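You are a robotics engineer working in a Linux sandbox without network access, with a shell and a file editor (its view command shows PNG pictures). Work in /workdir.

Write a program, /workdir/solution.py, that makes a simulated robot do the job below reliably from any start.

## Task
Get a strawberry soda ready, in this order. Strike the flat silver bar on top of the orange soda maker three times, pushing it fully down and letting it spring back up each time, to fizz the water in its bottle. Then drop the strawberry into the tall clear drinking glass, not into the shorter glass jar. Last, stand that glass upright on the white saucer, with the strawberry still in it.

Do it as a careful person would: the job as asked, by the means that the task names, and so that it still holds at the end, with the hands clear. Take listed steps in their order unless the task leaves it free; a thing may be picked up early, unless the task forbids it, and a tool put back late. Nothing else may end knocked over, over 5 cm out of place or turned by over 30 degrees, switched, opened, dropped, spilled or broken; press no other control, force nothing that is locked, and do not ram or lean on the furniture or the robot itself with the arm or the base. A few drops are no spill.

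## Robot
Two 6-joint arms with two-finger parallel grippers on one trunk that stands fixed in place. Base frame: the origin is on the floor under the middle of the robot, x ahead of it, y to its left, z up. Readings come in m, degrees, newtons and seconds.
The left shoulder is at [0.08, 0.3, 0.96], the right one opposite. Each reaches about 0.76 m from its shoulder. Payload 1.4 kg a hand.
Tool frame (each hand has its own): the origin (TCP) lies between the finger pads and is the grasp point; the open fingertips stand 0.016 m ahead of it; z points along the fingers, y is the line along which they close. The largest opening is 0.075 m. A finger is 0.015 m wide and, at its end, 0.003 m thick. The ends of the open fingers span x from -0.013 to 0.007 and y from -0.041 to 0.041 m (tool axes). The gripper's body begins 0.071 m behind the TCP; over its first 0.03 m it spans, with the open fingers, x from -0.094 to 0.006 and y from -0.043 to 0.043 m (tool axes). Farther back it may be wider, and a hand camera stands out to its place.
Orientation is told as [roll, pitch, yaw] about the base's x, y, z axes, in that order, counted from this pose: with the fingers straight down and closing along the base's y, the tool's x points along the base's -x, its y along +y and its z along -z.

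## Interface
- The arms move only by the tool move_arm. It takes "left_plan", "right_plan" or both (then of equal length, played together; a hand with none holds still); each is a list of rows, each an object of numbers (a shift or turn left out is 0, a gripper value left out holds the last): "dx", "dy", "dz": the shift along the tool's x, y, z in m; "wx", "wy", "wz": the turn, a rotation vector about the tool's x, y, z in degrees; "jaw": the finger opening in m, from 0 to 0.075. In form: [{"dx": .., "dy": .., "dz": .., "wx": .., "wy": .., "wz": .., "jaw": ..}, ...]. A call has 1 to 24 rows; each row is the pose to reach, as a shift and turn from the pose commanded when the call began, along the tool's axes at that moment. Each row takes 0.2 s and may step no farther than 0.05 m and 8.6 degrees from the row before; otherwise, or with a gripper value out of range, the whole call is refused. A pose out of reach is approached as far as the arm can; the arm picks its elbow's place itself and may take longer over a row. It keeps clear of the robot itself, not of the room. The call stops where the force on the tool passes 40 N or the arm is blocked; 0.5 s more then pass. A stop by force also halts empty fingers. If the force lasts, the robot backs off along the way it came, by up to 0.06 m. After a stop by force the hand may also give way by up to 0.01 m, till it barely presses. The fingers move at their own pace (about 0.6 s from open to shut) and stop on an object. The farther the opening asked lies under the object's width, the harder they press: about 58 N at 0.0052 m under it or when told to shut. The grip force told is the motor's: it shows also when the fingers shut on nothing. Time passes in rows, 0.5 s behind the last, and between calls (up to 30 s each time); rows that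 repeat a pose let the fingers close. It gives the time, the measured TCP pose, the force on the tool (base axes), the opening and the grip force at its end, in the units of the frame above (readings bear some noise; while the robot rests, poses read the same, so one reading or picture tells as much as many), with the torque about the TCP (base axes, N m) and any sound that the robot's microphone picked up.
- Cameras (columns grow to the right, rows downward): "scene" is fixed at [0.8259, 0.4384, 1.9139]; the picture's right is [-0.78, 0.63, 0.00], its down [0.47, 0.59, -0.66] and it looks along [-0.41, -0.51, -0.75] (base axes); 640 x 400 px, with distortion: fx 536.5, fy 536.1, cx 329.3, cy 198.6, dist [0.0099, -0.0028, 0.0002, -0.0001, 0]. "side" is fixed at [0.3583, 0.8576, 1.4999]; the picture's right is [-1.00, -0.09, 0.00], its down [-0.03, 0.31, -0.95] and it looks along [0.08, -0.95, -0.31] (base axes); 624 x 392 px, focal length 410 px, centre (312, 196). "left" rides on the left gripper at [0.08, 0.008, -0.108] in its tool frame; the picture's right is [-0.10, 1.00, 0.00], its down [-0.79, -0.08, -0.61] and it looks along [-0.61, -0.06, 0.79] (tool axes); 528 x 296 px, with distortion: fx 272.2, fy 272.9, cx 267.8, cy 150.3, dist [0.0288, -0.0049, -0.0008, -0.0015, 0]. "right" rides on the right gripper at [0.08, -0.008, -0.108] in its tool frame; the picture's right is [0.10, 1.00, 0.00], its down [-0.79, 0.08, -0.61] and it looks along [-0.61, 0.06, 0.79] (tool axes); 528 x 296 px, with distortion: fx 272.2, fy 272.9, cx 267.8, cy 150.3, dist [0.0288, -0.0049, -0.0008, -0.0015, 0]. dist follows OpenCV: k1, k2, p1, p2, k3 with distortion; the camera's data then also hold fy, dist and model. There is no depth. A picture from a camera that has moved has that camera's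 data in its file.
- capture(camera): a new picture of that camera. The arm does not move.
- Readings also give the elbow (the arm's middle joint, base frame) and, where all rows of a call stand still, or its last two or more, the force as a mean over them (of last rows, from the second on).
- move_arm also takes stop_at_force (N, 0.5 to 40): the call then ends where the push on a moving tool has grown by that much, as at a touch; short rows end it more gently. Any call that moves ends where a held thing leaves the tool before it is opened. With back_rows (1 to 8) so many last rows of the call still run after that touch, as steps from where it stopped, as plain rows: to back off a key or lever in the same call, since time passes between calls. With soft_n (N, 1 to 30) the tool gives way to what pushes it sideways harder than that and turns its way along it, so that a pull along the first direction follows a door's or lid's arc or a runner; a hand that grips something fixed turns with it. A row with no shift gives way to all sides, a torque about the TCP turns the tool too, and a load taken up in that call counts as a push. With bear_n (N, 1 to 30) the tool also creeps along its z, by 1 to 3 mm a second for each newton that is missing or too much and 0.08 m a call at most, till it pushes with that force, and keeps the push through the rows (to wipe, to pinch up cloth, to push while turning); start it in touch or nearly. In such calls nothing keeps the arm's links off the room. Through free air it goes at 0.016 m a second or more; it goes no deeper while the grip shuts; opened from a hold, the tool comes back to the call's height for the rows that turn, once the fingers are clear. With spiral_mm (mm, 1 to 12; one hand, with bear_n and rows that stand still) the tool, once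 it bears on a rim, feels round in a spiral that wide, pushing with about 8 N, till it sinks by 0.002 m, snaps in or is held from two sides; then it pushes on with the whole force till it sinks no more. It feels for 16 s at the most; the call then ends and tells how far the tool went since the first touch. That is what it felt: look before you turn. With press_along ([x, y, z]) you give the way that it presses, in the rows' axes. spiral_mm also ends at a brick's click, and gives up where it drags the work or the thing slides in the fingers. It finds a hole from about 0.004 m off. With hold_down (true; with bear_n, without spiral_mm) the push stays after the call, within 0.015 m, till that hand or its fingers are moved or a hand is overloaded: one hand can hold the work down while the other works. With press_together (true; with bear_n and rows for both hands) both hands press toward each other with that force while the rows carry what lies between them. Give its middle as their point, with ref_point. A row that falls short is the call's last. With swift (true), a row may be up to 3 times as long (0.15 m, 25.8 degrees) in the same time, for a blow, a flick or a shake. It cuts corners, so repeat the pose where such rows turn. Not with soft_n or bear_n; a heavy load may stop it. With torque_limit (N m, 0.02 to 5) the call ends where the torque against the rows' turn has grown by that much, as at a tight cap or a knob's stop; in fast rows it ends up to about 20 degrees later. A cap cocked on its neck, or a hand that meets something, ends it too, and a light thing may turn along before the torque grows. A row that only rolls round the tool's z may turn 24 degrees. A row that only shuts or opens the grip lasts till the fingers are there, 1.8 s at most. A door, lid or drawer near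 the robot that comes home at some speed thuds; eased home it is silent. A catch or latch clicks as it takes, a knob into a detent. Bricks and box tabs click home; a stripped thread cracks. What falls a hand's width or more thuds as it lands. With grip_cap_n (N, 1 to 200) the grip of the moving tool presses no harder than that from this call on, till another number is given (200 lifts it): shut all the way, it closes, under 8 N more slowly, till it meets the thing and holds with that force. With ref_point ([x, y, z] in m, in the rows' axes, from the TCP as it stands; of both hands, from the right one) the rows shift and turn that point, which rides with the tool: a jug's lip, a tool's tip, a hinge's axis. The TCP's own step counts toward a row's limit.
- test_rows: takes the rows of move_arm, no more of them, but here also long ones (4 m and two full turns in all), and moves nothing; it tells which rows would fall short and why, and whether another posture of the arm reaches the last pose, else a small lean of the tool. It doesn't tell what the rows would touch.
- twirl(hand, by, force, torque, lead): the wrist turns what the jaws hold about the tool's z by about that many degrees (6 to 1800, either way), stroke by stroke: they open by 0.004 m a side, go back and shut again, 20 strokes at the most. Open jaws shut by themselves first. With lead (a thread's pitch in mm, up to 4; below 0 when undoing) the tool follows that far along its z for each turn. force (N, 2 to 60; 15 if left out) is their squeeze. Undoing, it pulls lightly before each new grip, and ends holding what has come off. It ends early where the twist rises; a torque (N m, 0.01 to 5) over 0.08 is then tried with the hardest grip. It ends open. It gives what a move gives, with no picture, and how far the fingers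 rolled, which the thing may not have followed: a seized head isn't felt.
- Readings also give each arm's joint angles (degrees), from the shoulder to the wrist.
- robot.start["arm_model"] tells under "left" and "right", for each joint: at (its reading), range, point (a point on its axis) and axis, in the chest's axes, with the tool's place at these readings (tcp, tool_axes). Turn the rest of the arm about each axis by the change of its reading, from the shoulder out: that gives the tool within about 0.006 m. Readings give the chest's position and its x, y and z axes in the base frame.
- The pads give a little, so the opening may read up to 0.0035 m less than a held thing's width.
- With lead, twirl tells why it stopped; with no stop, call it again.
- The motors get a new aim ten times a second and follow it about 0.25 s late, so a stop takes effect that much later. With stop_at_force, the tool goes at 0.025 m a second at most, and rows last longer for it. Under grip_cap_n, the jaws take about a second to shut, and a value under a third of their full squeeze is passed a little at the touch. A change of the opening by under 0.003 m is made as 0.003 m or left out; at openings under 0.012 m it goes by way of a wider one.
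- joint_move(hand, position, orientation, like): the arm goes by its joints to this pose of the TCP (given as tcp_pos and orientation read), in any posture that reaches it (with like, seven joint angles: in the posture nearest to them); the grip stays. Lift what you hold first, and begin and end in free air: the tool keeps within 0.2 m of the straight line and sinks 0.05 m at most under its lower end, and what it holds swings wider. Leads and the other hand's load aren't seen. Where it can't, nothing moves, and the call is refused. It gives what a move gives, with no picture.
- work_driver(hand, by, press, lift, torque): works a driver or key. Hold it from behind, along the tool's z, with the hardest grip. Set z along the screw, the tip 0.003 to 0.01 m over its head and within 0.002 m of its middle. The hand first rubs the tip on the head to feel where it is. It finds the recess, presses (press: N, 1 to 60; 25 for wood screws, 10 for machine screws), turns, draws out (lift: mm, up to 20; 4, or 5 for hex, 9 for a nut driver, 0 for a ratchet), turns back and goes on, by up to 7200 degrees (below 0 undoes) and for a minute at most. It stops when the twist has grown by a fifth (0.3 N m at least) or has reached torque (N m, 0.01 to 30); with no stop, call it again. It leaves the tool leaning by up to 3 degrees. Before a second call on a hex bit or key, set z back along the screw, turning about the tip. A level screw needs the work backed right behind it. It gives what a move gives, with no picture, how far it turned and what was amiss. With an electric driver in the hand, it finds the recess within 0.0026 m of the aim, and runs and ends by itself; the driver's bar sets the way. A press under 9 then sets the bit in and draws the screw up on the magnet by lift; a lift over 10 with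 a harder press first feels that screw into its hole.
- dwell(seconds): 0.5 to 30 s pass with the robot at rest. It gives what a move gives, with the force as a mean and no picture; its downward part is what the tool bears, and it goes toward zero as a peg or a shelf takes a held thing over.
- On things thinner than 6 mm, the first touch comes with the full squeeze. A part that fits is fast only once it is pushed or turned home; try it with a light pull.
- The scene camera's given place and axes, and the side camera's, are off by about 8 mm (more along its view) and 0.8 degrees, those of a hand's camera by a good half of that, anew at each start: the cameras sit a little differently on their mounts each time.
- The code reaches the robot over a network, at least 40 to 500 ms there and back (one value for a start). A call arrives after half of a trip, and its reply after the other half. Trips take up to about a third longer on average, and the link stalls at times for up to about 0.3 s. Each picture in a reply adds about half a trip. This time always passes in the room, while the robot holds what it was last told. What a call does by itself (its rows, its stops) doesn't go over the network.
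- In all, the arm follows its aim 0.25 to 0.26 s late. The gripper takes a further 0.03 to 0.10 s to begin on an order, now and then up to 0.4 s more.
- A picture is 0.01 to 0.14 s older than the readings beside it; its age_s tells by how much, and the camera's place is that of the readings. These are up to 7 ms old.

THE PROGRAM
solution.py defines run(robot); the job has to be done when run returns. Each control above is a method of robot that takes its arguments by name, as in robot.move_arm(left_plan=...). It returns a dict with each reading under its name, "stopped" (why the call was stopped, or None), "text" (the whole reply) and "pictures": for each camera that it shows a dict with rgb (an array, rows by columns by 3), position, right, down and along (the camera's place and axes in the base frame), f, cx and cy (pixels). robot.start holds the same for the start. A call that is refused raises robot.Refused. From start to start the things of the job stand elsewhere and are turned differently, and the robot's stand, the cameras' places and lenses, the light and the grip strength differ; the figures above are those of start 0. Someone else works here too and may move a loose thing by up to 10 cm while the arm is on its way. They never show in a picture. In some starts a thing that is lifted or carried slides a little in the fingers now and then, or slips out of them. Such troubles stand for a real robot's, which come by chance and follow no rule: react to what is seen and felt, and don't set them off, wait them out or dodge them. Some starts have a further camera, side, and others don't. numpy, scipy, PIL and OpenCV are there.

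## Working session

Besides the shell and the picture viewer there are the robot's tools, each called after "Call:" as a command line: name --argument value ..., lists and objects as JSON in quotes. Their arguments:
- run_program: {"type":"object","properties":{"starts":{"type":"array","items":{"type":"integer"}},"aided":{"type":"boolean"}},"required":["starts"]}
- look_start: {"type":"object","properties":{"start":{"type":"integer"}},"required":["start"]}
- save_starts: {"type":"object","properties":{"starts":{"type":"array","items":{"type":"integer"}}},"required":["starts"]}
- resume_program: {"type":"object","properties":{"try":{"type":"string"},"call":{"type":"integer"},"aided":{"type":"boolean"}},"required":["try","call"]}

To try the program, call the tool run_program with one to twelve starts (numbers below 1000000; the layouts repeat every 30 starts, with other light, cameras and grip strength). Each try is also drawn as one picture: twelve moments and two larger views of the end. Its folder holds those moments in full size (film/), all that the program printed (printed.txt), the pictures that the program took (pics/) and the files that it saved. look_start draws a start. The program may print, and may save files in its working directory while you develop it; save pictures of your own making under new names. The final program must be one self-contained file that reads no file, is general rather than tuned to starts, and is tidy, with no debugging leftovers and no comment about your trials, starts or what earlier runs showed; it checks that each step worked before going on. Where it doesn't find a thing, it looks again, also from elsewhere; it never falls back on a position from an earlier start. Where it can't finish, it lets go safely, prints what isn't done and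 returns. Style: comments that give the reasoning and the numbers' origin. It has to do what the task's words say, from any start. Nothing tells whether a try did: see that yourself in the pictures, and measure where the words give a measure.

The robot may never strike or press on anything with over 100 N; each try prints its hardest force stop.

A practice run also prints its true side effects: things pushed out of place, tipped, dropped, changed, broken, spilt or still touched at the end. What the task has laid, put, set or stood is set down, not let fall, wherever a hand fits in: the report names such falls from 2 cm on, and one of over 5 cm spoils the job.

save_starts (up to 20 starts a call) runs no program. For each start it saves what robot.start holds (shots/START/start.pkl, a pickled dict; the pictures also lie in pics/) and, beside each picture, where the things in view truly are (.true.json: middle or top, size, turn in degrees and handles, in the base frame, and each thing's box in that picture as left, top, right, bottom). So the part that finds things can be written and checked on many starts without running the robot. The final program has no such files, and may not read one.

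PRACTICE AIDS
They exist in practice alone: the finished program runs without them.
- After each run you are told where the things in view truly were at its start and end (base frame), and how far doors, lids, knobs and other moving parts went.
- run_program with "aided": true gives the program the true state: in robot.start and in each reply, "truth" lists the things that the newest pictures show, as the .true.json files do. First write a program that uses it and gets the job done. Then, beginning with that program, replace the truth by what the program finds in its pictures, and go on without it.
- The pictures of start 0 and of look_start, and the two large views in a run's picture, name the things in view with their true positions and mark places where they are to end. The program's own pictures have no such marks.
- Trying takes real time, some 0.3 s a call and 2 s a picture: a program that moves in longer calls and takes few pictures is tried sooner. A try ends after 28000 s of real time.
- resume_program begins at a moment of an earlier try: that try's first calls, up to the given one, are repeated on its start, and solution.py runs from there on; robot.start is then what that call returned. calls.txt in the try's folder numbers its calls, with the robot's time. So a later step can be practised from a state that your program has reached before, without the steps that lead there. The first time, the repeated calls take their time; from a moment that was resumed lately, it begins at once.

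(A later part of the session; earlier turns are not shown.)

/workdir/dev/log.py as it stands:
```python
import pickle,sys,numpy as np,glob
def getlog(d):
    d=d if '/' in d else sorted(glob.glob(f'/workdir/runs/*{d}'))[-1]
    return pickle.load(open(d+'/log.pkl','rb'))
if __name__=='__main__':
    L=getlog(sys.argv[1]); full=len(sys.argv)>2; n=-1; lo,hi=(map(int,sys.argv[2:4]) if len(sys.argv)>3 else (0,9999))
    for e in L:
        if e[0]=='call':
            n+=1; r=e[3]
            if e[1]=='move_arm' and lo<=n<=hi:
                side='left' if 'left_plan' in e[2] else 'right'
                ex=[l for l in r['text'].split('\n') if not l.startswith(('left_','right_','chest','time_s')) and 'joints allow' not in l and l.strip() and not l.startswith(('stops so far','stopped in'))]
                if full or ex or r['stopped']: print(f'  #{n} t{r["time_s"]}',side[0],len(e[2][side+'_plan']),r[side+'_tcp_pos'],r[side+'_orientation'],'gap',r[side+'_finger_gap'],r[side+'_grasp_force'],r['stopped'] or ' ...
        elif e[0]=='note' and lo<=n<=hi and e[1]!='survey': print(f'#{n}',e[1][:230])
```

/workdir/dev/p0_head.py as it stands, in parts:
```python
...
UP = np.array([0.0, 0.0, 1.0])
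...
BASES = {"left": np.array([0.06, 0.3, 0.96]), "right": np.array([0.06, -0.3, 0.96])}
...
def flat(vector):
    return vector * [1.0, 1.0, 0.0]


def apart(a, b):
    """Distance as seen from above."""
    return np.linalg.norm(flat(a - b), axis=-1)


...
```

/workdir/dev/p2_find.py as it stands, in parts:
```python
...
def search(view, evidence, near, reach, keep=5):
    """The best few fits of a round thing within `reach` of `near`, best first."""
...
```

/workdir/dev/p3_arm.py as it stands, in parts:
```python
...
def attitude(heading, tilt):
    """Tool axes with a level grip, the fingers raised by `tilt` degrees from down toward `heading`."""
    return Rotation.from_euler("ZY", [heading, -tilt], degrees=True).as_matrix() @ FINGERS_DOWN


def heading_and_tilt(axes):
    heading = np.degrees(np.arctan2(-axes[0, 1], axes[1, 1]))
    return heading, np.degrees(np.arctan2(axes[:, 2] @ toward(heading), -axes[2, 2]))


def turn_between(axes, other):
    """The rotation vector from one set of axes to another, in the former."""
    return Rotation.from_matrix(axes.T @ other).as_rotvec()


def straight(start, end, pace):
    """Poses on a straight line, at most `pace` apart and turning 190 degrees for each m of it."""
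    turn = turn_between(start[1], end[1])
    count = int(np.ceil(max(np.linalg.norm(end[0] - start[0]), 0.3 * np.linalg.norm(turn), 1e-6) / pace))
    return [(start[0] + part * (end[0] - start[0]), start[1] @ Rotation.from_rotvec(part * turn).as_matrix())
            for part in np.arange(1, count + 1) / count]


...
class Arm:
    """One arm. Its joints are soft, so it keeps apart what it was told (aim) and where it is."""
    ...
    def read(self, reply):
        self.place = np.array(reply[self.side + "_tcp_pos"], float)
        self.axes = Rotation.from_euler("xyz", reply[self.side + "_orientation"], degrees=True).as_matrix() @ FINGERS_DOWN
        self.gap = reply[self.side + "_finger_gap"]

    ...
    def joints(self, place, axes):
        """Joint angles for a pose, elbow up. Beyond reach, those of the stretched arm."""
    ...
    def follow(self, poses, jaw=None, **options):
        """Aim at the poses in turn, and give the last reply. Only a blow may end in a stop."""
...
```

```bash
cd /workdir/dev && export OMP_NUM_THREADS=1 OPENBLAS_NUM_THREADS=1; python3 log.py 014_start24 40 66 | cut -c1-330; echo; python3 log.py 014_start26 44 70 | cut -c1-330; echo;  python3 log.py 014_start28 52 64 | cut -c1-330
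```

```text
#40 soda maker [[[0.7160, 0.2360, 0.8660], 0.7500, 1.0000]] true [0.716, 0.22, 1.245]
#40 beyond 0.0080
  #41 t84.9 l 4 [0.5807, 0.23, 1.2622] [-16.5, -89.5, 7.6] gap 0.0199 0.1  
  #42 t86.2 l 2 [0.6042, 0.2274, 1.2889] [179.7, -80.6, 171.5] gap 0.0199 0.0  
  #43 t87.4 l 2 [0.6527, 0.2199, 1.2927] [179.3, -79.8, 171.7] gap 0.0199 0.1  
#43 up 0.0606 lever -0.0000
  #44 t88.6 l 2 [0.6513, 0.2206, 1.224] [178.6, -82.1, 172.5] gap 0.0199 0.0  ['heard: click']
#44 strike 100.0000 0.0489 0.0081 lever 7.3000
  #45 t89.5 l 1 [0.6516, 0.2204, 1.2243] [178.5, -79.4, 172.6] gap 0.0199 0.0  
#45 deeper 0.0078 lever 7.3000
  #46 t91.1 l 3 [0.653, 0.2192, 1.2919] [179.5, -79.9, 171.6] gap 0.0199 0.1  
  #47 t92.3 l 2 [0.609, 0.226, 1.2885] [179.6, -80.1, 171.6] gap 0.0199 0.1  
  #48 t93.5 l 2 [0.6529, 0.2199, 1.2917] [179.6, -79.6, 171.5] gap 0.0199 0.1  
#48 up 0.0674 lever -0.0000
  #49 t94.7 l 2 [0.6551, 0.2194, 1.2413] [177.4, -80.0, 173.7] gap 0.0199 0.1 stopped in row 2 (left hand): the force on the tool passed its limit at 40 N (the readings are from after the stop); the commanded pose is now the measured one ['heard: click']
#49 strike 100.0000 0.0740 -0.0170 lever 2.0000
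  #50 t95.9 l 2 [0.6589, 0.2193, 1.2754] [179.9, -82.9, 171.2] gap 0.0199 0.2  
  #51 t97.2 l 2 [0.6133, 0.2263, 1.2752] [179.9, -83.5, 171.3] gap 0.0199 0.1  
  #52 t98.3 l 2 [0.6581, 0.22, 1.2753] [179.8, -82.9, 171.3] gap 0.0199 0.1  
#52 up 0.0340 lever -0.0000
  #53 t99.5 l 2 [0.6527, 0.2209, 1.2237] [176.8, -84.2, 174.4] gap 0.0199 0.1  ['heard: click']
#53 strike 100.0000 0.0394 0.0176 lever 7.3000
  #54 t101.0 l 1 [0.6496, 0.2204, 1.2404] [177.3, -76.3, 173.8] gap 0.0199 0.1 stopped in row 1 (left hand): the arm was blocked (hand on something outside); the commanded pose is now the measured one 
#54 deeper 0.0009 lever 2.1000
  #55 t102.2 l 2 [0.6588, 0.22, 1.2739] [180.0, -83.4, 171.2] gap 0.0199 0.2  
  #56 t103.6 l 3 [0.5862, 0.231, 1.2637] [-2.6, -87.2, -6.1] gap 0.0199 0.0  
  #57 t106.4 l 10 [0.3045, 0.2681, 1.1151] [-0.2, -21.9, -7.4] gap 0.0199 0.0  
  #58 t108.0 l 4 [0.2694, 0.1758, 1.1153] [-1.3, -21.6, -30.7] gap 0.0199 0.2  
  #59 t109.5 l 4 [0.3332, 0.1352, 1.057] [-1.3, -11.5, -30.0] gap 0.075 0.0  
#60 glass [[[0.4060, 0.0940, 0.8790], 0.6400, 1.0000], [[0.4060, 0.0950, 0.8780], 0.6300, 1.0000]] true [0.409, 0.087, 0.945]
  #61 t112.5 l 5 [0.3673, 0.2683, 1.0535] [0.0, -11.3, -5.5] gap 0.075 0.0  
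#62 strawberry [[[0.4540, 0.2590, 0.8860], 0.7800, 1.0000]] true [0.467, 0.26, 0.905]
#62 berry plan left [-5.9137, 20.0000] -5.9137
  #63 t114.3 l 2 [0.4232, 0.2617, 1.0521] [0.1, -16.2, -5.9] gap 0.0499 0.1  
  #64 t115.9 l 4 [0.4224, 0.2625, 0.9488] [0.1, -16.2, -5.8] gap 0.0499 0.1  
#65 strawberry [[[0.4610, 0.2610, 0.8870], 0.7600, 1.0000]] true [0.467, 0.26, 0.905]
  #66 t117.5 l 2 [0.4431, 0.261, 0.9258] [0.1, -16.2, -5.8] gap 0.0499 0.1  

  #44 t90.7 l 1 [0.2924, 0.1996, 1.1112] [0.1, -25.4, -23.6] gap 0.0751 0.0  
  #45 t92.6 l 6 [0.4268, 0.141, 1.1668] [0.1, -49.3, -19.4] gap 0.0751 0.1  
#46 soda maker [[[0.7370, 0.0520, 0.8440], 0.7300, 1.0000]] true [0.716, 0.02, 1.245]
  #47 t95.3 l 5 [0.5797, 0.0547, 1.2039] [-0.2, -70.9, -24.8] gap 0.0499 0.0  
#48 soda maker [[[0.7410, 0.0520, 0.8610], 0.6300, 1.0000]] true [0.716, 0.02, 1.245]
#48 beyond 0.0080
  #49 t97.5 l 3 [0.6048, 0.0431, 1.2548] [-11.8, -89.4, -13.7] gap 0.02 0.0  
  #50 t99.0 l 4 [0.6232, 0.0364, 1.2944] [-179.7, -69.3, 154.4] gap 0.02 0.1  
  #51 t100.1 l 2 [0.6738, 0.0121, 1.2745] [-179.7, -71.5, 154.4] gap 0.02 0.0  
#51 up 0.0491 lever -0.0000
  #52 t101.2 l 2 [0.6596, 0.0188, 1.2336] [179.8, -70.2, 155.6] gap 0.02 0.3  ['heard: click']
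#52 strike 110.0000 0.0652 -0.0082 lever 7.1000
  #53 t102.5 l 3 [0.6752, 0.014, 1.2762] [179.4, -70.9, 155.3] gap 0.02 0.2  
  #54 t103.7 l 2 [0.6295, 0.0353, 1.2829] [179.4, -69.2, 155.3] gap 0.02 0.0  
  #55 t104.8 l 2 [0.6765, 0.0128, 1.2753] [179.4, -71.0, 155.3] gap 0.02 0.0  
#55 up 0.0417 lever -0.0000
  #56 t106.0 l 2 [0.659, 0.0224, 1.2408] [179.1, -70.7, 155.9] gap 0.0203 0.4  ['heard: click']
#56 strike 110.0000 0.0642 -0.0072 lever 6.0000
  #57 t107.3 l 3 [0.6769, 0.0134, 1.2792] [179.8, -71.2, 154.9] gap 0.02 0.1  
  #58 t108.5 l 2 [0.6282, 0.0367, 1.2883] [179.8, -69.2, 154.9] gap 0.02 0.0  
  #59 t109.8 l 2 [0.6775, 0.0138, 1.2787] [179.8, -71.2, 154.9] gap 0.02 0.1  
#59 up 0.0379 lever -0.0000
  #60 t111.0 l 2 [0.6605, 0.0208, 1.2429] [179.9, -72.0, 155.1] gap 0.02 0.3  ['heard: click']
#60 strike 110.0000 0.0591 -0.0021 lever 5.2000
  #61 t112.4 l 1 [0.6625, 0.0201, 1.2407] [-179.9, -71.0, 155.0] gap 0.02 0.4 stopped in row 1 (left hand): the arm was blocked (hand on something outside); the commanded pose is now the measured one 
#61 deeper 0.0001 lever 0.4000
  #62 t113.5 l 1 [0.6813, 0.0103, 1.2617] [180.0, -73.6, 154.9] gap 0.02 0.0  
  #63 t115.0 l 4 [0.6155, 0.0413, 1.2332] [2.1, -86.1, -27.6] gap 0.02 0.1  
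  #64 t118.2 l 12 [0.287, 0.1957, 1.1149] [-0.1, -23.2, -25.3] gap 0.02 0.0  
  #65 t120.5 l 8 [0.262, 0.4448, 1.1215] [2.5, -24.0, 34.1] gap 0.02 0.0  
  #66 t123.0 r 9 [0.3588, -0.248, 1.0588] [-0.7, -14.9, 9.7] gap 0.0751 0.1  
#67 glass [[[0.4390, -0.2330, 0.8970], 0.6800, 1.0000], [[0.5680, -0.2800, 0.9320], 0.2900, 0.5400]] true [0.436, -0.24, 0.945]
  #68 t126.3 r 8 [0.3588, -0.0323, 1.0562] [-0.1, -20.3, 41.1] gap 0.0751 0.1  
#69 strawberry [[[0.4400, 0.0210, 0.8990], 0.7800, 1.0000]] true [0.441, 0.008, 0.905]
#69 berry plan right [40.1941, 20.0000] 40.1941
  #70 t128.2 r 3 [0.4214, 0.0088, 1.0556] [-0.4, -29.8, 40.4] gap 0.0499 0.0  

  #52 t98.5 r 3 [0.6492, -0.0758, 1.3184] [-179.8, -74.9, -158.5] gap 0.02 0.1  
  #53 t99.6 r 2 [0.6062, -0.0929, 1.3137] [-179.8, -75.5, -158.5] gap 0.02 0.0  
  #54 t100.7 r 2 [0.6462, -0.0771, 1.3245] [-179.8, -74.1, -158.5] gap 0.02 0.0  
#54 up 0.0723 lever -0.0000
  #55 t101.8 r 2 [0.6403, -0.0785, 1.2515] [-178.9, -75.5, -159.6] gap 0.02 0.2  ['heard: click']
#55 strike 105.0000 0.0563 0.0007 lever 7.3000
  #56 t102.7 r 1 [0.6407, -0.0787, 1.2516] [-178.9, -74.2, -159.6] gap 0.02 0.6  
#56 deeper 0.0006 lever 7.3000
  #57 t104.0 r 3 [0.6483, -0.0767, 1.3203] [179.9, -74.8, -158.4] gap 0.02 0.0  
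  #58 t105.2 r 2 [0.6071, -0.0914, 1.3129] [180.0, -75.7, -158.4] gap 0.02 0.2  
  #59 t106.4 r 2 [0.6474, -0.0776, 1.324] [-180.0, -74.3, -158.5] gap 0.02 0.1  
#59 up 0.0724 lever -0.0000
  #60 t107.5 r 2 [0.6485, -0.0767, 1.2696] [-178.6, -75.5, -159.9] gap 0.02 0.6 stopped in row 2 (right hand): the force on the tool passed its limit at 40 N (the readings are from after the stop); the commanded pose is now the measured one ['heard: click']
#60 strike 105.0000 0.0750 -0.0180 lever 2.0000
  #61 t108.6 r 2 [0.6533, -0.074, 1.3049] [179.8, -77.7, -158.2] gap 0.02 0.0  
  #62 t109.9 r 3 [0.5866, -0.1004, 1.2926] [6.1, -87.1, 15.6] gap 0.02 0.2  
  #63 t112.8 r 11 [0.2913, -0.2121, 1.1146] [0.4, -22.2, 20.4] gap 0.02 0.0  
  #64 t113.7 r 1 [0.2945, -0.2267, 1.1142] [-0.1, -21.8, 17.5] gap 0.02 0.1  
```

```bash
cd /workdir/dev && export OMP_NUM_THREADS=1 OPENBLAS_NUM_THREADS=1; ls ../runs | tr '\n' ' '; ls ../runs/014_start26; cat > t40.py <<'E'
import glob,os,re
from log import *
for d in sorted(glob.glob('/workdir/runs/*')):
    if not os.path.exists(d+'/log.pkl'): continue
    try: L=getlog(d)
    except Exception as e: print(d,'ERR'); continue
    out=[]
    for e in L:
        if isinstance(e,tuple) and e[0]=='call' and e[1]=='move_arm':
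            r=e[3]; lev=[t.get('now') for t in r.get('truth',[]) if t['name']=='soda maker lever']
            c='click' in r['text']
            if c or e[2].get('swift') or (lev and lev[0] and abs(lev[0])>0.5):
                m=re.search(r'at (\d+) N',r['stopped'] or '')
                out.append(('S' if e[2].get('swift') else 'n')+str(lev[0] if lev else '?')+('c' if c else '')+('!'+(m.group(1) if m else 'b') if r['stopped'] else ''))
    if out: print(d.split('/')[-1],' '.join(out))
E
python3 t40.py
```

```text
003_start0 004_start0 005_start16 006_start16 007_start1 007_start13 007_start17 007_start2 007_start3 007_start8 008_start4 009_start4 010_start4 010_start5 010_start6 010_start7 011_start10 011_start11 011_start12 011_start14 011_start15 011_start18 011_start19 011_start9 012_start15 012_start19 012_start20 012_start21 012_start22 012_start23 012_start24 012_start25 012_start26 012_start27 013_start26 014_start15 014_start19 014_start22 014_start24 014_start25 014_start26 014_start28 014_start29 calls.txt
film
film.png
log.pkl
pics
printed.txt
solution.py
008_start4 S2.0c!b S1.8c!b S1.9c!b
010_start4 S7.3c S7.3c S6.1c
010_start5 S1.1c!40 S7.3c S7.3 S7.3c
010_start6 S0.9c!b S7.3c S1.0c!b
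010_start7 S7.3c S6.5c S7.3c
011_start10 S7.3c S7.3 S7.3c S7.3 S7.3c S7.3
011_start11 S7.3c S7.3 S7.3c S7.3 S7.3c S7.3
011_start12 S7.3c S7.3 S7.3c S7.3 S7.3c S7.3
011_start14 S7.3c S7.3 S7.3c S7.3 S7.3c S7.3
011_start18 S7.3c S7.3 S7.3c S7.3 S1.5c!b
011_start9 S7.3c S7.3 S7.3c S7.3 S7.2c S7.3
012_start19 S7.1c S7.3 S6.7c S7.3 S7.2c S7.3
012_start20 S7.2c S7.3 S6.6c S7.3 S6.5c S7.3
012_start21 S7.2c S7.3 S7.2c S7.3 S6.9c S7.3
012_start22 S7.2c S7.3 S7.2c S7.3 S6.4c S7.3
012_start23 S7.2c S7.3 S7.3c S7.3 S7.3c S7.3
012_start25 S1.4c!b S0.7c!b S0.7c!b
012_start26 S1.3c!b S7.3c S1.1!b S7.3c S6.8
012_start27 S7.2c S7.3 S7.3c S7.3 S7.3c S7.3
014_start19 S6.7c S7.3 S7.3c S7.3 S7.1c S7.3
014_start22 S6.9c S7.3 S7.3c S7.3 S7.2c S7.3
014_start24 S7.3c S7.3 S2.0c!40 S7.3c S2.1!b
014_start25 S7.3c S6.6c S7.1 S7.3c
014_start26 S7.1c S6.0c S5.2c S0.4!b
014_start28 S6.8c S7.3 S7.3c S7.3 S2.0c!40
014_start29 S6.9c S7.3 S6.3c S7.3 S7.3c S7.3
```

```bash
cd /workdir/runs; for r in 003_start0 004_start0 005_start16 006_start16 007_start1; do echo == $r; ls $r; head -c 1500 $r/printed.txt; done; grep -n -i "click" 003_start0/calls.txt | head
```

```text
== 003_start0
calls.txt
film
film.png
log.pkl
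pics
printed.txt
solution.py
['soda maker lever', 'strawberry', 'water glass', 'saucer', 'scrub brush', 'spoon drawer', 'utensil drawer', 'ice bin', 'filtered water jug', 'gravity water filter', 'soda maker bottle']
up right t 1.6 cmd [ 0.3067 -0.2974  1.0843] err mm [ -3.2   0.6 -51.2] deg [-0.   0.1  0.1] F [-3.7 -0.3 -3.9] gap 0.075 0.2 q [0.4, 4.3, 0.0, 88.0, 87.6, 89.4, -0.2] stop None []
time_s: 1.6
left_tcp_pos: [0.3057, 0.2975, 0.8849]
left_orientation: [-0.3, -0.1, -0.6]
left_force: [0.9, -0.9, 0.3]
left_wrist_torque: [0.02, -0.03, -0.01]
left_finger_gap: 0.075
left_grasp_force: 0.0
left_joint angles: [0.4, 7.9, 0.0, 118.3, 53.7, 89.7, -0.2]
left_elbow: [0.1159, 0.3, 1.2219]
right_tcp_pos: [0.3035, -0.2968, 1.0331]
right_orientation: [0.6, -0.1, 0.6]
right_force: [-3.7, -0.3, -3.9]
right_wrist_torque: [0.0, -0.04, -0.01]
right_finger_gap: 0.075
right_grasp_force: 0.2
right_joint angles: [0.4, 4.3, 0.0, 88.0, 87.6, 89.4, -0.2]
right_elbow: [0.0999, -0.3, 1.223]
right hand out of reach, approached as far as the arm can: row 5 (row 5: joint 4 at its end (1 is at the shoulder); short by 0.015 m and 0.0 degrees)
right joints allow a turn about the tool's z of: [120.0, -120.0]
chest position: [0.0, -0.0001, 0.96]
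chest axes: [[1.0, 0.0, 0.0], [0.0, 1.0, 0.0], [0.0, 0.0, 1.0]]
survey right t 3.0 cmd [ 0.33 -0.22  1.12] err mm [ -1.1  -1.5 -48.8] deg [-0.2 -0.3 -0.5] F [-4.7 -1.7 -3.7] gap 0.075 0.1 q [16.8, 5.7, 0.0, 76.4, 87.7, 88.9, -7.7] stop None []
taken ['stopped', 'text', 'taken', 'truth', 'pict== 004_start0
calls.txt
film
film.png
log.pkl
pics
printed.txt
solution.py
up right t 1.2 cmd [ 0.31 -0.3   1.  ] err mm [-1.2  1.1 -5.2] deg [0.4 0.6 0.1] F [-0.2  0.8 -3.4] gap 0.075 0.0 q [0.0, 0.5, 0.0, 100.1, 75.0, 89.6, -0.1] stop None []
s1 right t 2.8 cmd [ 0.3405 -0.1936  1.12  ] err mm [-1.4 -0.2 -0.1] deg [ 0.3  0.1 -0. ] F [-3.6 -2.4 -6.3] gap 0.075 0.1 q [20.7, 0.5, 0.0, 71.6, 82.9, 89.7, 0.1] stop None []
s2 right t 4.3 cmd [ 0.3966 -0.1723  1.22  ] err mm [ 0.4 -1.4 -7.7] deg [-0.4  1.4 -0.2] F [-2.2 -0.4 -4.1] gap 0.075 0.0 q [20.5, -3.6, 0.0, 65.9, 64.1, 89.9, 0.0] stop None []
s3 right t 5.8 cmd [ 0.4717 -0.1438  1.312 ] err mm [-5.  -2.9 -0.3] deg [-0.   0.2 -0.1] F [-5.9 -1.6 -8.6] gap 0.075 0.1 q [20.6, 7.5, 0.0, 45.5, 52.2, 89.9, 0.0] stop None []
s4 right t 7.1 cmd [ 0.5652 -0.1084  1.292 ] err mm [-7.9 -3.9  4.9] deg [ 0.2 -0.6  0. ] F [-0.2  0.2  3.8] gap 0.075 0.0 q [20.6, 10.6, 0.0, 65.0, 13.8, 89.7, 0.0] stop None []
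over right t 8.6 cmd [ 0.6447 -0.0782  1.287 ] err mm [-2.8 -3.1  3. ] deg [-0.1  0.1 -0.1] F [0.4 0.7 1.5] gap 0.075 0.0 q [20.5, 28.5, 0.0, 52.0, -0.3, 89.8, 0.0] stop None []
over right t 10.5 cmd [ 0.6447 -0.0782  1.287 ] err mm [-2.2 -3.1  3.9] deg [ 0.1 -0.3 -0.1] F [-1.1  0.3  1. ] gap 0.0152 0.1 q [20.5, 28.5, 0.0, 52.2, -1.0, 89.8, 0.0] stop None []
press right t 11.5 cmd [ 0.6447 -0.0782  1.272 ] err mm [ 4.3 -0.6 -7.3] deg [-0.1  0.4 -0.1] F [7.  3.3 5.1] gap 0.0152 0.1 q [20.5, 28.0, 0.0, 58.4, -6.0, 89.8, 0.0] stop None []
      lever 0.4 [ 0.649  -0.0788  1.2647] [-0.08, 0.12, -0.02]
press right== 005_start16
calls.txt
film
film.png
log.pkl
pics
printed.txt
solution.py
up right t 1.2 cmd [ 0.31 -0.3   1.  ] err mm [-3.  -0.6 -3.8] deg [-0.2  0.6  0.2] F [-2.7  0.9 -2.9] gap 0.075 0.1 q [0.0, 0.2, 0.0, 100.1, 75.3, 90.1, -0.2] stop None []
s1 right t 3.0 cmd [ 0.3405 -0.1936  1.12  ] err mm [-1.1 -1.5 -2.4] deg [0.3 0.  0.1] F [-4.8 -2.4 -6.4] gap 0.075 0.1 q [20.4, 0.0, 0.0, 72.8, 82.2, 89.6, -0.2] stop None []
s2 right t 4.8 cmd [ 0.3966 -0.1723  1.22  ] err mm [ 2.6  0.3 -5.8] deg [-0.1  0.8  0.1] F [-0.7 -0.3 -2.2] gap 0.075 0.0 q [20.5, -3.4, 0.0, 65.7, 63.5, 89.6, 0.0] stop None []
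s3 right t 6.8 cmd [ 0.5465 -0.1155  1.242 ] err mm [-6.8 -2.7 -2.5] deg [-0.1  0.7  0. ] F [-7.  -2.1 -7.8] gap 0.075 0.2 q [20.7, 18.8, 0.0, 46.8, 45.0, 89.9, 0.1] stop None []
s4 right t 8.5 cmd [ 0.5652 -0.1084  1.287 ] err mm [ 0.8  0.7 -2.7] deg [ 0.1  0.4 -0.1] F [5.6 1.9 5.9] gap 0.0037 0.1 q [20.8, 12.0, 0.0, 65.6, 12.7, 90.0, 0.3] stop None []
over right t 9.8 cmd [ 0.6447 -0.0782  1.287 ] err mm [-3.6 -1.4 -0.4] deg [ 0.1  0.7 -0. ] F [-8.7 -3.6 -6. ] gap 0.0037 0.2 q [20.8, 28.2, 0.0, 52.6, -0.2, 90.1, 0.4] stop None []
strike right t 11.6 cmd [ 0.6447 -0.0782  1.177 ] err mm [-5.9 -0.7 53.8] deg [ 3.2 -7.5  0.2] F [4.3 0.3 5.4] gap 0.0037 0.1 q [20.9, 23.5, 0.0, 81.3, -33.0, 90.0, 0.3] stop None []
    !! ['heard: click']
       [('soda maker lever', [0.715, -0.08, 1.236], None, 7.3)]
[ 0.6388 -0.0789  1.2308]
release right t 13.3 cmd [ 0.6447 -0.0782  1.287 ] err mm [-1.   0.9 -0.7] deg [0.3 0.2 0.2] F [-6.7 -2.4 -5.5] gap 0.0037 0.0 q [20.9, 2== 006_start16
calls.txt
film
film.png
log.pkl
pics
printed.txt
solution.py
up right t 1.2 cmd [ 0.31 -0.3   1.  ] err mm [-3.1 -1.1 -3.7] deg [-0.   0.7  0.2] F [ 0.2  1.5 -2.7] gap 0.075 0.1 q [-0.2, 0.3, 0.0, 100.1, 75.4, 90.0, -0.4] stop None []
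s1 right t 2.8 cmd [ 0.3218 -0.2007  1.1   ] err mm [ 2.4 -0.8 -4.8] deg [0.1 0.3 0.1] F [-0.6 -0.4 -2.2] gap 0.075 0.1 q [20.3, -5.7, 0.0, 83.8, 77.2, 89.6, -0.5] stop None []
tilt 25
b1 right t 4.9 cmd [ 0.4708 -0.078   1.065 ] err mm [ 0.7 -3.7  1. ] deg [ 0.1  0.3 -0.1] F [1.8 1.  1.7] gap 0.06 0.0 q [27.8, 31.7, 0.0, 45.7, 72.8, 89.6, -0.3] stop None []
b2 right t 6.4 cmd [ 0.4763 -0.0751  0.9825] err mm [ 1.2 -2.9  2.8] deg [ 0.3 -0.6  0. ] F [-7.7 -5.3 -3.8] gap 0.06 0.1 q [28.0, 31.7, 0.0, 63.7, 58.9, 89.9, -0.3] stop None []
b3 right t 7.9 cmd [ 0.4911 -0.067   0.9463] err mm [ 1.  -1.4  5.6] deg [ 0.4 -0.6  0.1] F [3.7 1.7 2.4] gap 0.06 0.1 q [28.1, 35.6, 0.0, 65.3, 53.4, 89.8, -0.3] stop None []
settle right t 8.8 cmd [ 0.4903 -0.0658  0.9412] err mm [ 1.  -2.2  4.6] deg [ 0.3 -0.5  0.1] F [ 2.1 -0.5  0.9] gap 0.06 0.0 q [28.2, 35.6, 0.0, 66.6, 52.3, 89.9, -0.2] stop None []
b4 right t 10.4 cmd [ 0.5051 -0.0578  0.9049] err mm [-0.  -1.5  5. ] deg [ 0.2 -0.1  0.2] F [-5.7 -3.7  0.1] gap 0.06 0.1 q [28.4, 40.6, 0.0, 66.4, 47.8, 89.9, -0.1] stop None []
close right t 15.1 cmd [ 0.5051 -0.0578  0.9049] err mm [ 1.8 -0.4  4.6] deg [ 0.3 -0.3  0.1] F [-4.1 -2.  -0.9] gap 0.0 0.1 q [28.4, 40.9, 0.0, 66.1, 47.6, 89.9, 0.0] stop None []
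       [('strawberry', [0.462, -0.127, 0.905], 0)]
lift right t 17== 007_start1
calls.txt
film
film.png
log.pkl
pics
printed.txt
solution.py
```

```bash
cd /workdir/runs; grep -n -E "lever|click|^press|^release|^strike" 004_start0/printed.txt | cut -c1-200 | head -60; grep -n -E "lever|click|^press|^release|^strike" 005_start16/printed.txt | cut -c1-200 | head -30
```

```text
8:press right t 11.5 cmd [ 0.6447 -0.0782  1.272 ] err mm [ 4.3 -0.6 -7.3] deg [-0.1  0.4 -0.1] F [7.  3.3 5.1] gap 0.0152 0.1 q [20.5, 28.0, 0.0, 58.4, -6.0, 89.8, 0.0] stop None []
9:      lever 0.4 [ 0.649  -0.0788  1.2647] [-0.08, 0.12, -0.02]
10:press right t 12.3 cmd [ 0.6447 -0.0782  1.257 ] err mm [ 0.  -1.   6.5] deg [ 0.5 -1.4 -0.1] F [9.1 3.4 6.1] gap 0.0152 0.0 q [20.6, 26.1, 0.0, 63.6, -11.2, 89.9, 0.0] stop None []
11:      lever 0.9 [ 0.6447 -0.0792  1.2635] [-0.08, 0.06, -0.02]
12:press right t 13.1 cmd [ 0.6447 -0.0782  1.242 ] err mm [-2.2 -0.7 16.6] deg [ 1.1 -2.8  0. ] F [5.7 3.  5.1] gap 0.0152 0.1 q [20.8, 25.0, 0.0, 67.8, -15.9, 89.9, 0.0] stop None []
13:      lever 2.6 [ 0.6425 -0.0789  1.2586] [-0.05, 0.11, 0.02]
14:press right t 14.2 cmd [ 0.6447 -0.0782  1.227 ] err mm [-3.5 -0.8 26.4] deg [ 1.7 -4.3  0.1] F [6.5 2.2 5.5] gap 0.0152 0.1 q [20.8, 24.2, 0.0, 71.7, -20.4, 89.9, 0.0] stop None []
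15:    !! ['heard: click']
16:      lever 4.5 [ 0.6412 -0.079   1.2534] [-0.08, 0.12, 0.05]
17:press right t 14.9 cmd [ 0.6447 -0.0782  1.212 ] err mm [-4.8 -1.5 35.8] deg [ 2.2 -5.7  0. ] F [5.3 2.5 6.2] gap 0.0152 0.0 q [20.8, 23.6, 0.0, 75.3, -25.0, 90.0, 0.0] stop None []
18:      lever 6.3 [ 0.6399 -0.0797  1.2478] [-0.08, 0.16, 0.01]
19:press right t 15.7 cmd [ 0.6447 -0.0782  1.197 ] err mm [-6.6 -1.9 48.4] deg [ 2.8 -7.5  0.1] F [4.  1.6 5.5] gap 0.0152 0.1 q [20.8, 23.3, 0.0, 78.1, -29.4, 90.0, 0.0] stop None []
20:      lever 7.3 [ 0.6381 -0.0801  1.2454] [-0.05, 0.16, 0.01]
21:press right t 16.8 cmd [ 0.6447 -0.0782  1.182 ] err mm [-9.7 -3.6 62.4] deg [ 3.5 -9.5  0. ] F [4.3 1.4 7.4] gap 0.0152 0.3 q [20.8, 22.8, 0.0, 81.1, -34.0, 89.9, 0.0] stop None []
22:      lever 7.3 [ 0.635  -0.0818  1.2444] [-0.06, 0.13, 0.02]
23:press right t 17.6 cmd [ 0.6447 -0.0782  1.167 ] err mm [-11.3  -3.7  76.7] deg [  4.3 -11.4   0. ] F [4.1 0.7 8.1] gap 0.0152 0.1 q [20.8, 22.8, 0.0, 83.2, -38.2, 90.0, -0.1] stop None []
24:      lever 7.3 [ 0.6334 -0.0819  1.2437] [-0.09, 0.15, 0.01]
25:press right t 18.4 cmd [ 0.6447 -0.0782  1.152 ] err mm [-13.5  -5.   90.4] deg [  5.  -13.6   0. ] F [2.8 0.3 9.5] gap 0.0152 0.1 q [20.8, 22.8, 0.0, 85.5, -42.8, 89.9, -0.1] stop None []
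26:      lever 7.3 [ 0.6312 -0.0832  1.2424] [-0.11, 0.12, 0.02]
27:press right t 19.6 cmd [ 0.6447 -0.0782  1.137 ] err mm [-21.9  -9.  124.2] deg [  7.1 -19.1   0. ] F [-0.4  0.3  0.3] gap 0.015 0.1 q [20.7, 22.6, 0.0, 87.2, -50.2, 89.9, -0.1] stop stopped in row
29:      lever 0.5 [ 0.6228 -0.0872  1.2612] [0.02, 0.01, -0.11]
30:press right t 20.4 cmd [ 0.6447 -0.0782  1.122 ] err mm [-21.9  -9.7 135.1] deg [  7.  -19.1   0. ] F [1.2 0.4 3.9] gap 0.0152 0.0 q [20.6, 22.6, 0.0, 88.0, -51.1, 89.8, -0.1] stop None []
32:      lever 1.8 [ 0.6228 -0.0879  1.2571] [-0.08, 0.14, 0.0]
33:press right t 21.2 cmd [ 0.6447 -0.0782  1.107 ] err mm [-22.4  -7.7 150. ] deg [  7.8 -21.1   0.1] F [-2.1 -1.   4.4] gap 0.0152 0.1 q [20.8, 23.6, 0.0, 88.5, -54.6, 89.9, -0.1] stop None []
35:      lever 1.5 [ 0.6223 -0.0859  1.257 ] [-0.05, 0.13, 0.01]
38:      lever -0.0 [ 0.5899 -0.0964  1.3858]
7:strike right t 11.6 cmd [ 0.6447 -0.0782  1.177 ] err mm [-5.9 -0.7 53.8] deg [ 3.2 -7.5  0.2] F [4.3 0.3 5.4] gap 0.0037 0.1 q [20.9, 23.5, 0.0, 81.3, -33.0, 90.0, 0.3] stop None []
8:    !! ['heard: click']
9:       [('soda maker lever', [0.715, -0.08, 1.236], None, 7.3)]
11:release right t 13.3 cmd [ 0.6447 -0.0782  1.287 ] err mm [-1.   0.9 -0.7] deg [0.3 0.2 0.2] F [-6.7 -2.4 -5.5] gap 0.0037 0.0 q [20.9, 28.9, 0.0, 52.1, -0.9, 90.0, 0.3] stop None []
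12:       [('soda maker lever', [0.716, -0.08, 1.245], None, -0.0)]
13:strike right t 14.4 cmd [ 0.6447 -0.0782  1.177 ] err mm [-8.9 -1.5 51.6] deg [ 3.1 -8.4  0.3] F [5.7 1.9 6.8] gap 0.0037 0.1 q [20.9, 22.5, 0.0, 76.3, -19.8, 89.9, 0.0] stop None []
14:    !! ['heard: click']
15:       [('soda maker lever', [0.715, -0.08, 1.236], None, 7.3)]
17:release right t 16.1 cmd [ 0.6447 -0.0782  1.287 ] err mm [-1.4  0.2 -3.8] deg [-0.1  0.2  0.3] F [-5.5 -2.4 -3. ] gap 0.0037 0.1 q [20.8, 28.4, 0.0, 53.6, -1.7, 89.8, 0.1] stop None []
18:       [('soda maker lever', [0.716, -0.08, 1.245], None, -0.0)]
19:strike right t 17.2 cmd [ 0.6447 -0.0782  1.177 ] err mm [-3.7 -0.7 51.7] deg [ 2.9 -8.5  0.4] F [4.1 2.7 6.9] gap 0.0037 0.0 q [20.7, 24.4, 0.0, 69.6, -10.9, 89.6, -0.3] stop None []
20:    !! ['heard: click']
21:       [('soda maker lever', [0.715, -0.08, 1.236], None, 7.3)]
23:release right t 18.8 cmd [ 0.6447 -0.0782  1.287 ] err mm [-1.6  1.7 -1.4] deg [-0.2  0.2  0.3] F [5.3 1.6 2. ] gap 0.0037 0.1 q [20.9, 28.8, 0.0, 52.5, -1.1, 89.8, -0.1] stop None []
24:       [('soda maker lever', [0.716, -0.08, 1.245], None, -0.0)]
```

```bash
cd /workdir/dev && export OMP_NUM_THREADS=1 OPENBLAS_NUM_THREADS=1; cat mods.py; cat > t41.py <<'E'
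import glob,os,re
from mods import *
from log import getlog
from scipy.spatial.transform import Rotation as R
class Rb: pass
np.set_printoptions(precision=1,suppress=True,linewidth=200)
for d in sorted(glob.glob('/workdir/runs/01[0-4]*')):
    if not os.path.exists(d+'/log.pkl') or '013' in d: continue
    L=getlog(d); calls=[e for e in L if e[0]=='call']
    rb=Rb(); rb.start=calls[0][3]; arms={s:Arm(rb,s) for s in BASES}
    for n,e in enumerate(calls[1:],1):
        if e[1]!='move_arm': continue
        side='left' if 'left_plan' in e[2] else 'right'; a=arms[side]; row=e[2][side+'_plan'][-1]; r=e[3]
        o,ax=a.aim; aim=o+ax@[row['dx'],row['dy'],row['dz']], ax@R.from_rotvec(np.radians([row['wx'],row['wy'],row['wz']])).as_matrix()
        prev=a.place,a.axes; a.read(r)
        a.aim=(a.place,a.axes) if r['stopped'] or 'out of reach' in r['text'] else aim
        if e[2].get('swift'):
            lev=[t.get('now') for t in r.get('truth',[]) if t['name']=='soda maker lever']
            now=prev if r['stopped'] and len(e[2][side+'_plan'])==1 else (a.place,a.axes)
            if r['stopped'] or (lev and lev[0]<7) or np.linalg.norm(aim[0]-now[0])>0.0665 or d.endswith('22'):
                print(d[-11:],n,len(e[2][side+'_plan']),lev,'dist %.3f'%apart(a.base,aim[0]),'err',(now[0]-aim[0])*1000,'%.1f'%(np.linalg.norm(now[0]-aim[0])*1000),'rot %.1f'%np.degrees(np.linalg.norm(turn_between(aim[1],now[1]))),'dq',np.degrees(a.joints(*now)-a.joints(*aim))[:5],'F',r[side+'_force'][2],'BLOCK' if r['stopped'] and 'blocked' in r['stopped'] else 'FORCE' if r['stopped'] else '')
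E
python3 t41.py; python3 - <<'E'
from log import *
L=getlog('014_start26'); c=[e for e in L if e[0]=='call']
for t in c[61][3]['truth']:
    if 'soda' in t['name']: print(t)
print(c[61][3]['text'])
E
```

```text
import warnings; warnings.simplefilter('ignore')
import glob
for f in sorted(glob.glob('/workdir/dev/p[0-9]_*.py')): exec(compile(open(f).read(),f,'exec'))
/010_start4 55 2 [6.1] dist 0.657 err [-10.6   3.   53.2] 54.4 rot 7.9 dq [ 0.1 -1.9 -1.5 -4.5 -0.1] F 6.6 
/010_start5 45 2 [1.1] dist 0.644 err [-3.4  1.2 80.2] 80.3 rot 10.0 dq [ 0.3  0.1 -8.9 -1.2 -0.2] F -1.6 FORCE
/010_start5 48 1 [7.3] dist 0.644 err [-4.4  0.6 66.6] 66.7 rot 10.8 dq [ 0.2 -1.4 -2.6 -6.8 -0. ] F 9.8 
/010_start6 43 2 [0.9] dist 0.658 err [-9.4  1.  78.4] 79.0 rot 13.4 dq [ -0.   -2.9  -0.4 -10.1   0.1] F -0.3 BLOCK
/010_start6 59 2 [1.0] dist 0.664 err [-12.5   2.   69.3] 70.4 rot 11.0 dq [ 0.  -2.9 -0.6 -7.5  0.1] F -0.3 BLOCK
/010_start7 47 2 [6.5] dist 0.663 err [-12.9   2.6  54.2] 55.8 rot 7.9 dq [ 0.  -1.9 -1.8 -4.2 -0.2] F 6.7 
011_start11 53 1 [7.3] dist 0.660 err [-13.9   8.6  64.5] 66.5 rot 10.1 dq [ 0.1 -2.4 -1.2 -6.4  0.2] F 4.1 
011_start11 62 1 [7.3] dist 0.659 err [-14.3  10.1  64.4] 66.7 rot 9.9 dq [ 0.1 -2.8 -0.9 -6.2  0.5] F 6.3 
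011_start12 51 1 [7.3] dist 0.654 err [-12.8   2.6  65.3] 66.6 rot 10.1 dq [ 0.  -1.6 -2.7 -5.8 -0.2] F 7.5 
011_start18 55 2 [1.5] dist 0.649 err [-10.7  -1.   74.7] 75.5 rot 12.9 dq [-0.1 -2.2 -1.2 -9.5 -0.3] F 1.0 BLOCK
012_start19 53 1 [7.3] dist 0.663 err [-15.3   6.4  64.6] 66.7 rot 9.7 dq [-0.3 -2.6 -1.4 -5.7  0.7] F 7.4 
012_start19 57 2 [6.7] dist 0.658 err [-12.    9.2  56.2] 58.2 rot 8.6 dq [ 0.3 -2.3 -1.  -5.3 -0.2] F 3.8 
012_start20 49 2 [6.6] dist 0.595 err [-4.4 -2.1 55.2] 55.4 rot 8.6 dq [-0.  -1.3 -2.6 -4.7  0.1] F 6.8 
012_start20 54 2 [6.5] dist 0.594 err [-1.3  0.3 55.2] 55.2 rot 8.5 dq [ 0.1 -0.3 -4.  -4.2  0. ] F 6.3 
012_start21 64 1 [7.3] dist 0.661 err [-14.9   3.3  65.2] 67.0 rot 10.0 dq [-0.2 -2.  -2.1 -5.9  0.7] F 7.4 
012_start21 73 2 [6.9] dist 0.655 err [-15.8   8.2  55. ] 57.8 rot 8.0 dq [ 0.3 -2.9 -0.3 -4.7  0.6] F 5.7 
012_start22 51 2 [7.2] dist 0.660 err [-11.4   7.5  57.1] 58.7 rot 8.9 dq [ 0.  -1.7 -1.9 -5.3  0.3] F 5.3 
012_start22 52 1 [7.3] dist 0.660 err [-12.6   7.3  64.5] 66.1 rot 10.3 dq [-0.  -1.6 -2.3 -6.4  0.4] F 7.6 
012_start22 56 2 [7.2] dist 0.651 err [-8.6  9.3 54. ] 55.5 rot 8.6 dq [ 0.3 -1.4 -1.9 -5.3  0.3] F 6.6 
012_start22 57 1 [7.3] dist 0.651 err [-9.8 10.1 64.8] 66.3 rot 10.6 dq [ 0.3 -1.4 -2.5 -6.7  0.4] F 6.5 
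012_start22 61 2 [6.4] dist 0.652 err [-11.   10.9  55.6] 57.7 rot 8.4 dq [ 0.2 -2.1 -1.4 -4.7  0.6] F 6.9 
012_start22 62 1 [7.3] dist 0.652 err [-11.9  11.2  63. ] 65.1 rot 9.8 dq [ 0.2 -2.1 -1.7 -6.   0.6] F 7.4 
012_start23 59 1 [7.3] dist 0.658 err [-12.8   6.2  65.2] 66.7 rot 10.1 dq [ 0.  -1.9 -2.3 -6.  -0.1] F 7.1 
012_start25 49 2 [1.4] dist 0.674 err [-13.1   1.5  83.3] 84.4 rot 13.8 dq [-0.1 -1.7 -3.  -9.1  0. ] F 0.8 BLOCK
012_start25 54 2 [0.7] dist 0.658 err [-17.2   1.4  73.9] 75.9 rot 12.0 dq [-0.1 -3.2 -0.3 -8.5 -0.3] F -0.2 BLOCK
012_start25 58 2 [0.7] dist 0.660 err [-15.1  -0.3  75.7] 77.2 rot 11.9 dq [-0.3 -2.6 -1.7 -7.6  0. ] F -0.1 BLOCK
012_start26 52 2 [1.3] dist 0.686 err [-15.3   6.3  82.6] 84.2 rot 13.2 dq [-0.3 -2.7 -1.6 -8.9  0.9] F 0.1 BLOCK
012_start26 54 2 [7.3] dist 0.681 err [-16.9   7.9  80.6] 82.7 rot 12.1 dq [-0.1 -3.6 -0.8 -7.7  0.3] F 3.4 
012_start26 55 1 [1.1] dist 0.681 err [-16.9   7.9  65. ] 67.6 rot 12.1 dq [ -0.1  -3.6   2.8 -11.3   0.3] F 1.4 BLOCK
012_start26 58 2 [7.3] dist 0.674 err [-13.2   9.3  74.1] 75.8 rot 10.3 dq [ 0.2 -3.3 -1.7 -5.4  0.1] F 1.6 
012_start26 59 1 [6.8] dist 0.674 err [-9.9  6.2 51.8] 53.1 rot 6.5 dq [ 0.2 -2.6 -1.3 -2.6 -0.4] F 1.0 
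014_start19 48 2 [6.7] dist 0.664 err [-10.4   7.8  52.2] 53.8 rot 8.2 dq [ 0.2 -1.8 -1.2 -5.2  0.1] F 5.5 
014_start22 48 2 [6.9] dist 0.654 err [-9.7  7.2 47.5] 49.0 rot 7.2 dq [ 0.1 -1.6 -1.4 -4.2  0.2] F 7.0 
014_start22 49 1 [7.3] dist 0.654 err [-12.2   8.1  63.8] 65.5 rot 10.2 dq [ 0.1 -1.7 -2.1 -6.4  0.2] F 7.1 
014_start22 53 2 [7.3] dist 0.654 err [-11.    6.8  57. ] 58.4 rot 8.7 dq [-0.  -1.6 -2.2 -4.9  0.6] F 7.7 
014_start22 54 1 [7.3] dist 0.654 err [-12.1   7.7  64.5] 66.1 rot 10.1 dq [ 0.  -1.7 -2.4 -6.   0.4] F 6.6 
014_start22 58 2 [7.2] dist 0.654 err [-8.6  7.  57.7] 58.8 rot 8.7 dq [ 0.2 -1.  -3.2 -4.5  0.1] F 7.3 
014_start22 59 1 [7.3] dist 0.654 err [-10.3   7.   65.3] 66.5 rot 10.4 dq [ 0.2 -1.1 -3.2 -6.1  0. ] F 8.1 
014_start24 49 2 [2.0] dist 0.601 err [-0.8 -0.4 74. ] 74.0 rot 10.0 dq [-0.1 -0.6 -6.4 -3.   0.1] F 0.0 FORCE
014_start24 54 1 [2.1] dist 0.601 err [-3.2  1.1 65. ] 65.1 rot 5.8 dq [ 0.  -1.  -7.9  3.1  0.1] F 0.4 BLOCK
014_start25 52 2 [6.6] dist 0.666 err [-8.6  2.7 54.9] 55.6 rot 8.6 dq [ 0.1 -2.1 -0.8 -5.7 -0.3] F 4.2 
014_start25 57 2 [7.3] dist 0.666 err [-13.    0.8  68.9] 70.1 rot 10.4 dq [-0.1 -3.  -0.9 -6.5 -0.3] F 0.1 
014_start26 52 2 [7.1] dist 0.678 err [-15.1   5.5  65.2] 67.2 rot 9.8 dq [-0.5 -3.3 -0.1 -6.4  1.3] F 2.4 
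014_start26 56 2 [6.0] dist 0.678 err [-15.7   9.1  64.2] 66.7 rot 9.3 dq [ 0.  -3.8  0.5 -6.   0.4] F 2.3 
014_start26 60 2 [5.2] dist 0.678 err [-14.2   7.5  59.1] 61.2 rot 8.0 dq [-0.1 -3.3 -0.4 -4.3  0.5] F -0.4 
014_start26 61 1 [0.4] dist 0.678 err [-14.2   7.5  65. ] 66.9 rot 8.0 dq [-0.1 -3.2 -1.9 -2.9  0.5] F 0.7 BLOCK
014_start28 50 2 [6.8] dist 0.632 err [-7.3 -3.6 50.2] 50.9 rot 8.0 dq [-0.1 -1.7 -1.2 -5.1  0.3] F 5.4 
014_start28 60 2 [2.0] dist 0.632 err [-1.5 -2.8 75. ] 75.1 rot 9.5 dq [-0.1  0.7 -8.9 -1.2 -0.2] F -0.6 FORCE
014_start29 52 2 [6.9] dist 0.646 err [-7.5  0.6 50.7] 51.3 rot 7.7 dq [-0.1 -1.  -2.6 -4.1  0.1] F 5.2 
014_start29 57 2 [6.3] dist 0.646 err [-12.9   1.9  57.1] 58.6 rot 8.0 dq [ 0.  -2.4 -1.7 -3.9 -0.1] F 5.6 
{'name': 'soda maker lever', 'centre': [0.716, 0.02, 1.244], 'handles': [[0.64, 0.019, 1.251]], 'moves': 'turns', 'axis': [0.0, -1.0, 0.0], 'pivot': [0.78, 0.02, 1.235], 'now': 0.4, 'shut_open': [0.0, 8.0]}
{'name': 'soda maker seal', 'centre': [0.68, 0.02, 1.137], 'moves': 'slides', 'axis': [0.0, 0.0, -1.0], 'now': 0.0003, 'shut_open': [0.0, 0.008]}
{'name': 'soda maker', 'centre': [0.73, 0.02, 1.055], 'size': [0.13, 0.24, 0.33], 'yaw': -90.0, 'tilt': 0, 'foot_top_z': [0.89, 1.22]}
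{'name': 'soda maker bottle', 'centre': [0.68, 0.02, 1.012], 'size': [0.08, 0.08, 0.205], 'yaw': -90.0, 'tilt': 0, 'foot_top_z': [0.91, 1.115]}
time_s: 112.4
left_tcp_pos: [0.6625, 0.0201, 1.2407]
left_orientation: [-179.9, -71.0, 155.0]
left_force: [1.3, -0.1, 0.7]
left_wrist_torque: [-0.08, -0.07, 0.04]
left_finger_gap: 0.02
left_grasp_force: 0.4
left_joint angles: [24.9, 35.2, 0.0, 62.1, -26.3, 90.0, 0.0]
left_elbow: [0.2161, 0.2282, 1.176]
right_tcp_pos: [0.2621, -0.443, 1.1128]
right_orientation: [-0.4, -25.2, -34.7]
right_force: [-1.4, 0.4, 0.5]
right_wrist_torque: [0.04, 0.04, -0.03]
right_finger_gap: 0.0751
right_grasp_force: 0.1
right_joint angles: [-35.0, -11.1, 0.0, 83.9, 82.1, 90.3, -0.3]
right_elbow: [0.0351, -0.2819, 1.219]
left joints allow a turn about the tool's z of: [110.0, -110.0]
chest position: [-0.0, 0.0001, 0.96]
chest axes: [[1.0, 0.0, 0.0001], [0.0, 1.0, 0.0], [-0.0001, 0.0, 1.0]]
stops so far: 1
stopped in row 1 (left hand): the arm was blocked (hand on something outside); the commanded pose is now the measured one
```

```bash
cd /workdir/dev && cat p0_head.py p1_vis.py p2_find.py p3_arm.py > ../solution.py && cat >> ../solution.py <<'E'

def note(*a, **k): pass
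def run(robot):
    side = 'left' if robot.start['left_tcp_pos'][2] > 1.2 else 'right'
    arm = Arm(robot, side)
    def rep(tag, r):
        T = {t['name']: t for t in r.get('truth', [])}
        print(tag, 't', r['time_s'], 'z %.4f aim %.4f' % (arm.place[2], arm.aim[0][2]), 'xy', arm.place[:2], 'tilt %.1f' % heading_and_tilt(arm.axes)[1], 'F', r[side + '_force'], 'lever', T['soda maker lever']['now'], T.get('soda maker seal', {}).get('now'), r['stopped'],
              [l for l in r['text'].split('\n') if not l.startswith(('left', 'right', 'chest', 'time'))])
    raised = arm.place + 0.008 * UP, arm.axes
    heading, tilt = heading_and_tilt(arm.axes)
    bottom = arm.place[2] - 0.049
    def fol(tag, poses, **o):
        try: r = arm.follow(poses, **o); rep(tag, r)
        except Setback as s: print(tag, 'setback', s)
    for force, rows, depth in ((8, 3, 0.04), (12, 3, 0.04), (8, 6, 0.05), (12, 1, 0.05)):
        down = flat(raised[0]) + (bottom - depth) * UP, attitude(heading, tilt - 8)
        fol('blow', straight(arm.aim, down, 0.14) + [down], swift=True)
        fol('bear%d' % force, [arm.aim] * rows, bear_n=force, press_along=[float(x) for x in -UP @ arm.aim[1]])
        arm.aim = arm.place, arm.axes
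        fol('still', [arm.aim])
        arm.aim = arm.place, arm.axes
        fol('up', straight(arm.aim, raised, 0.045))
        print()
E
```

```text
(no output)
```

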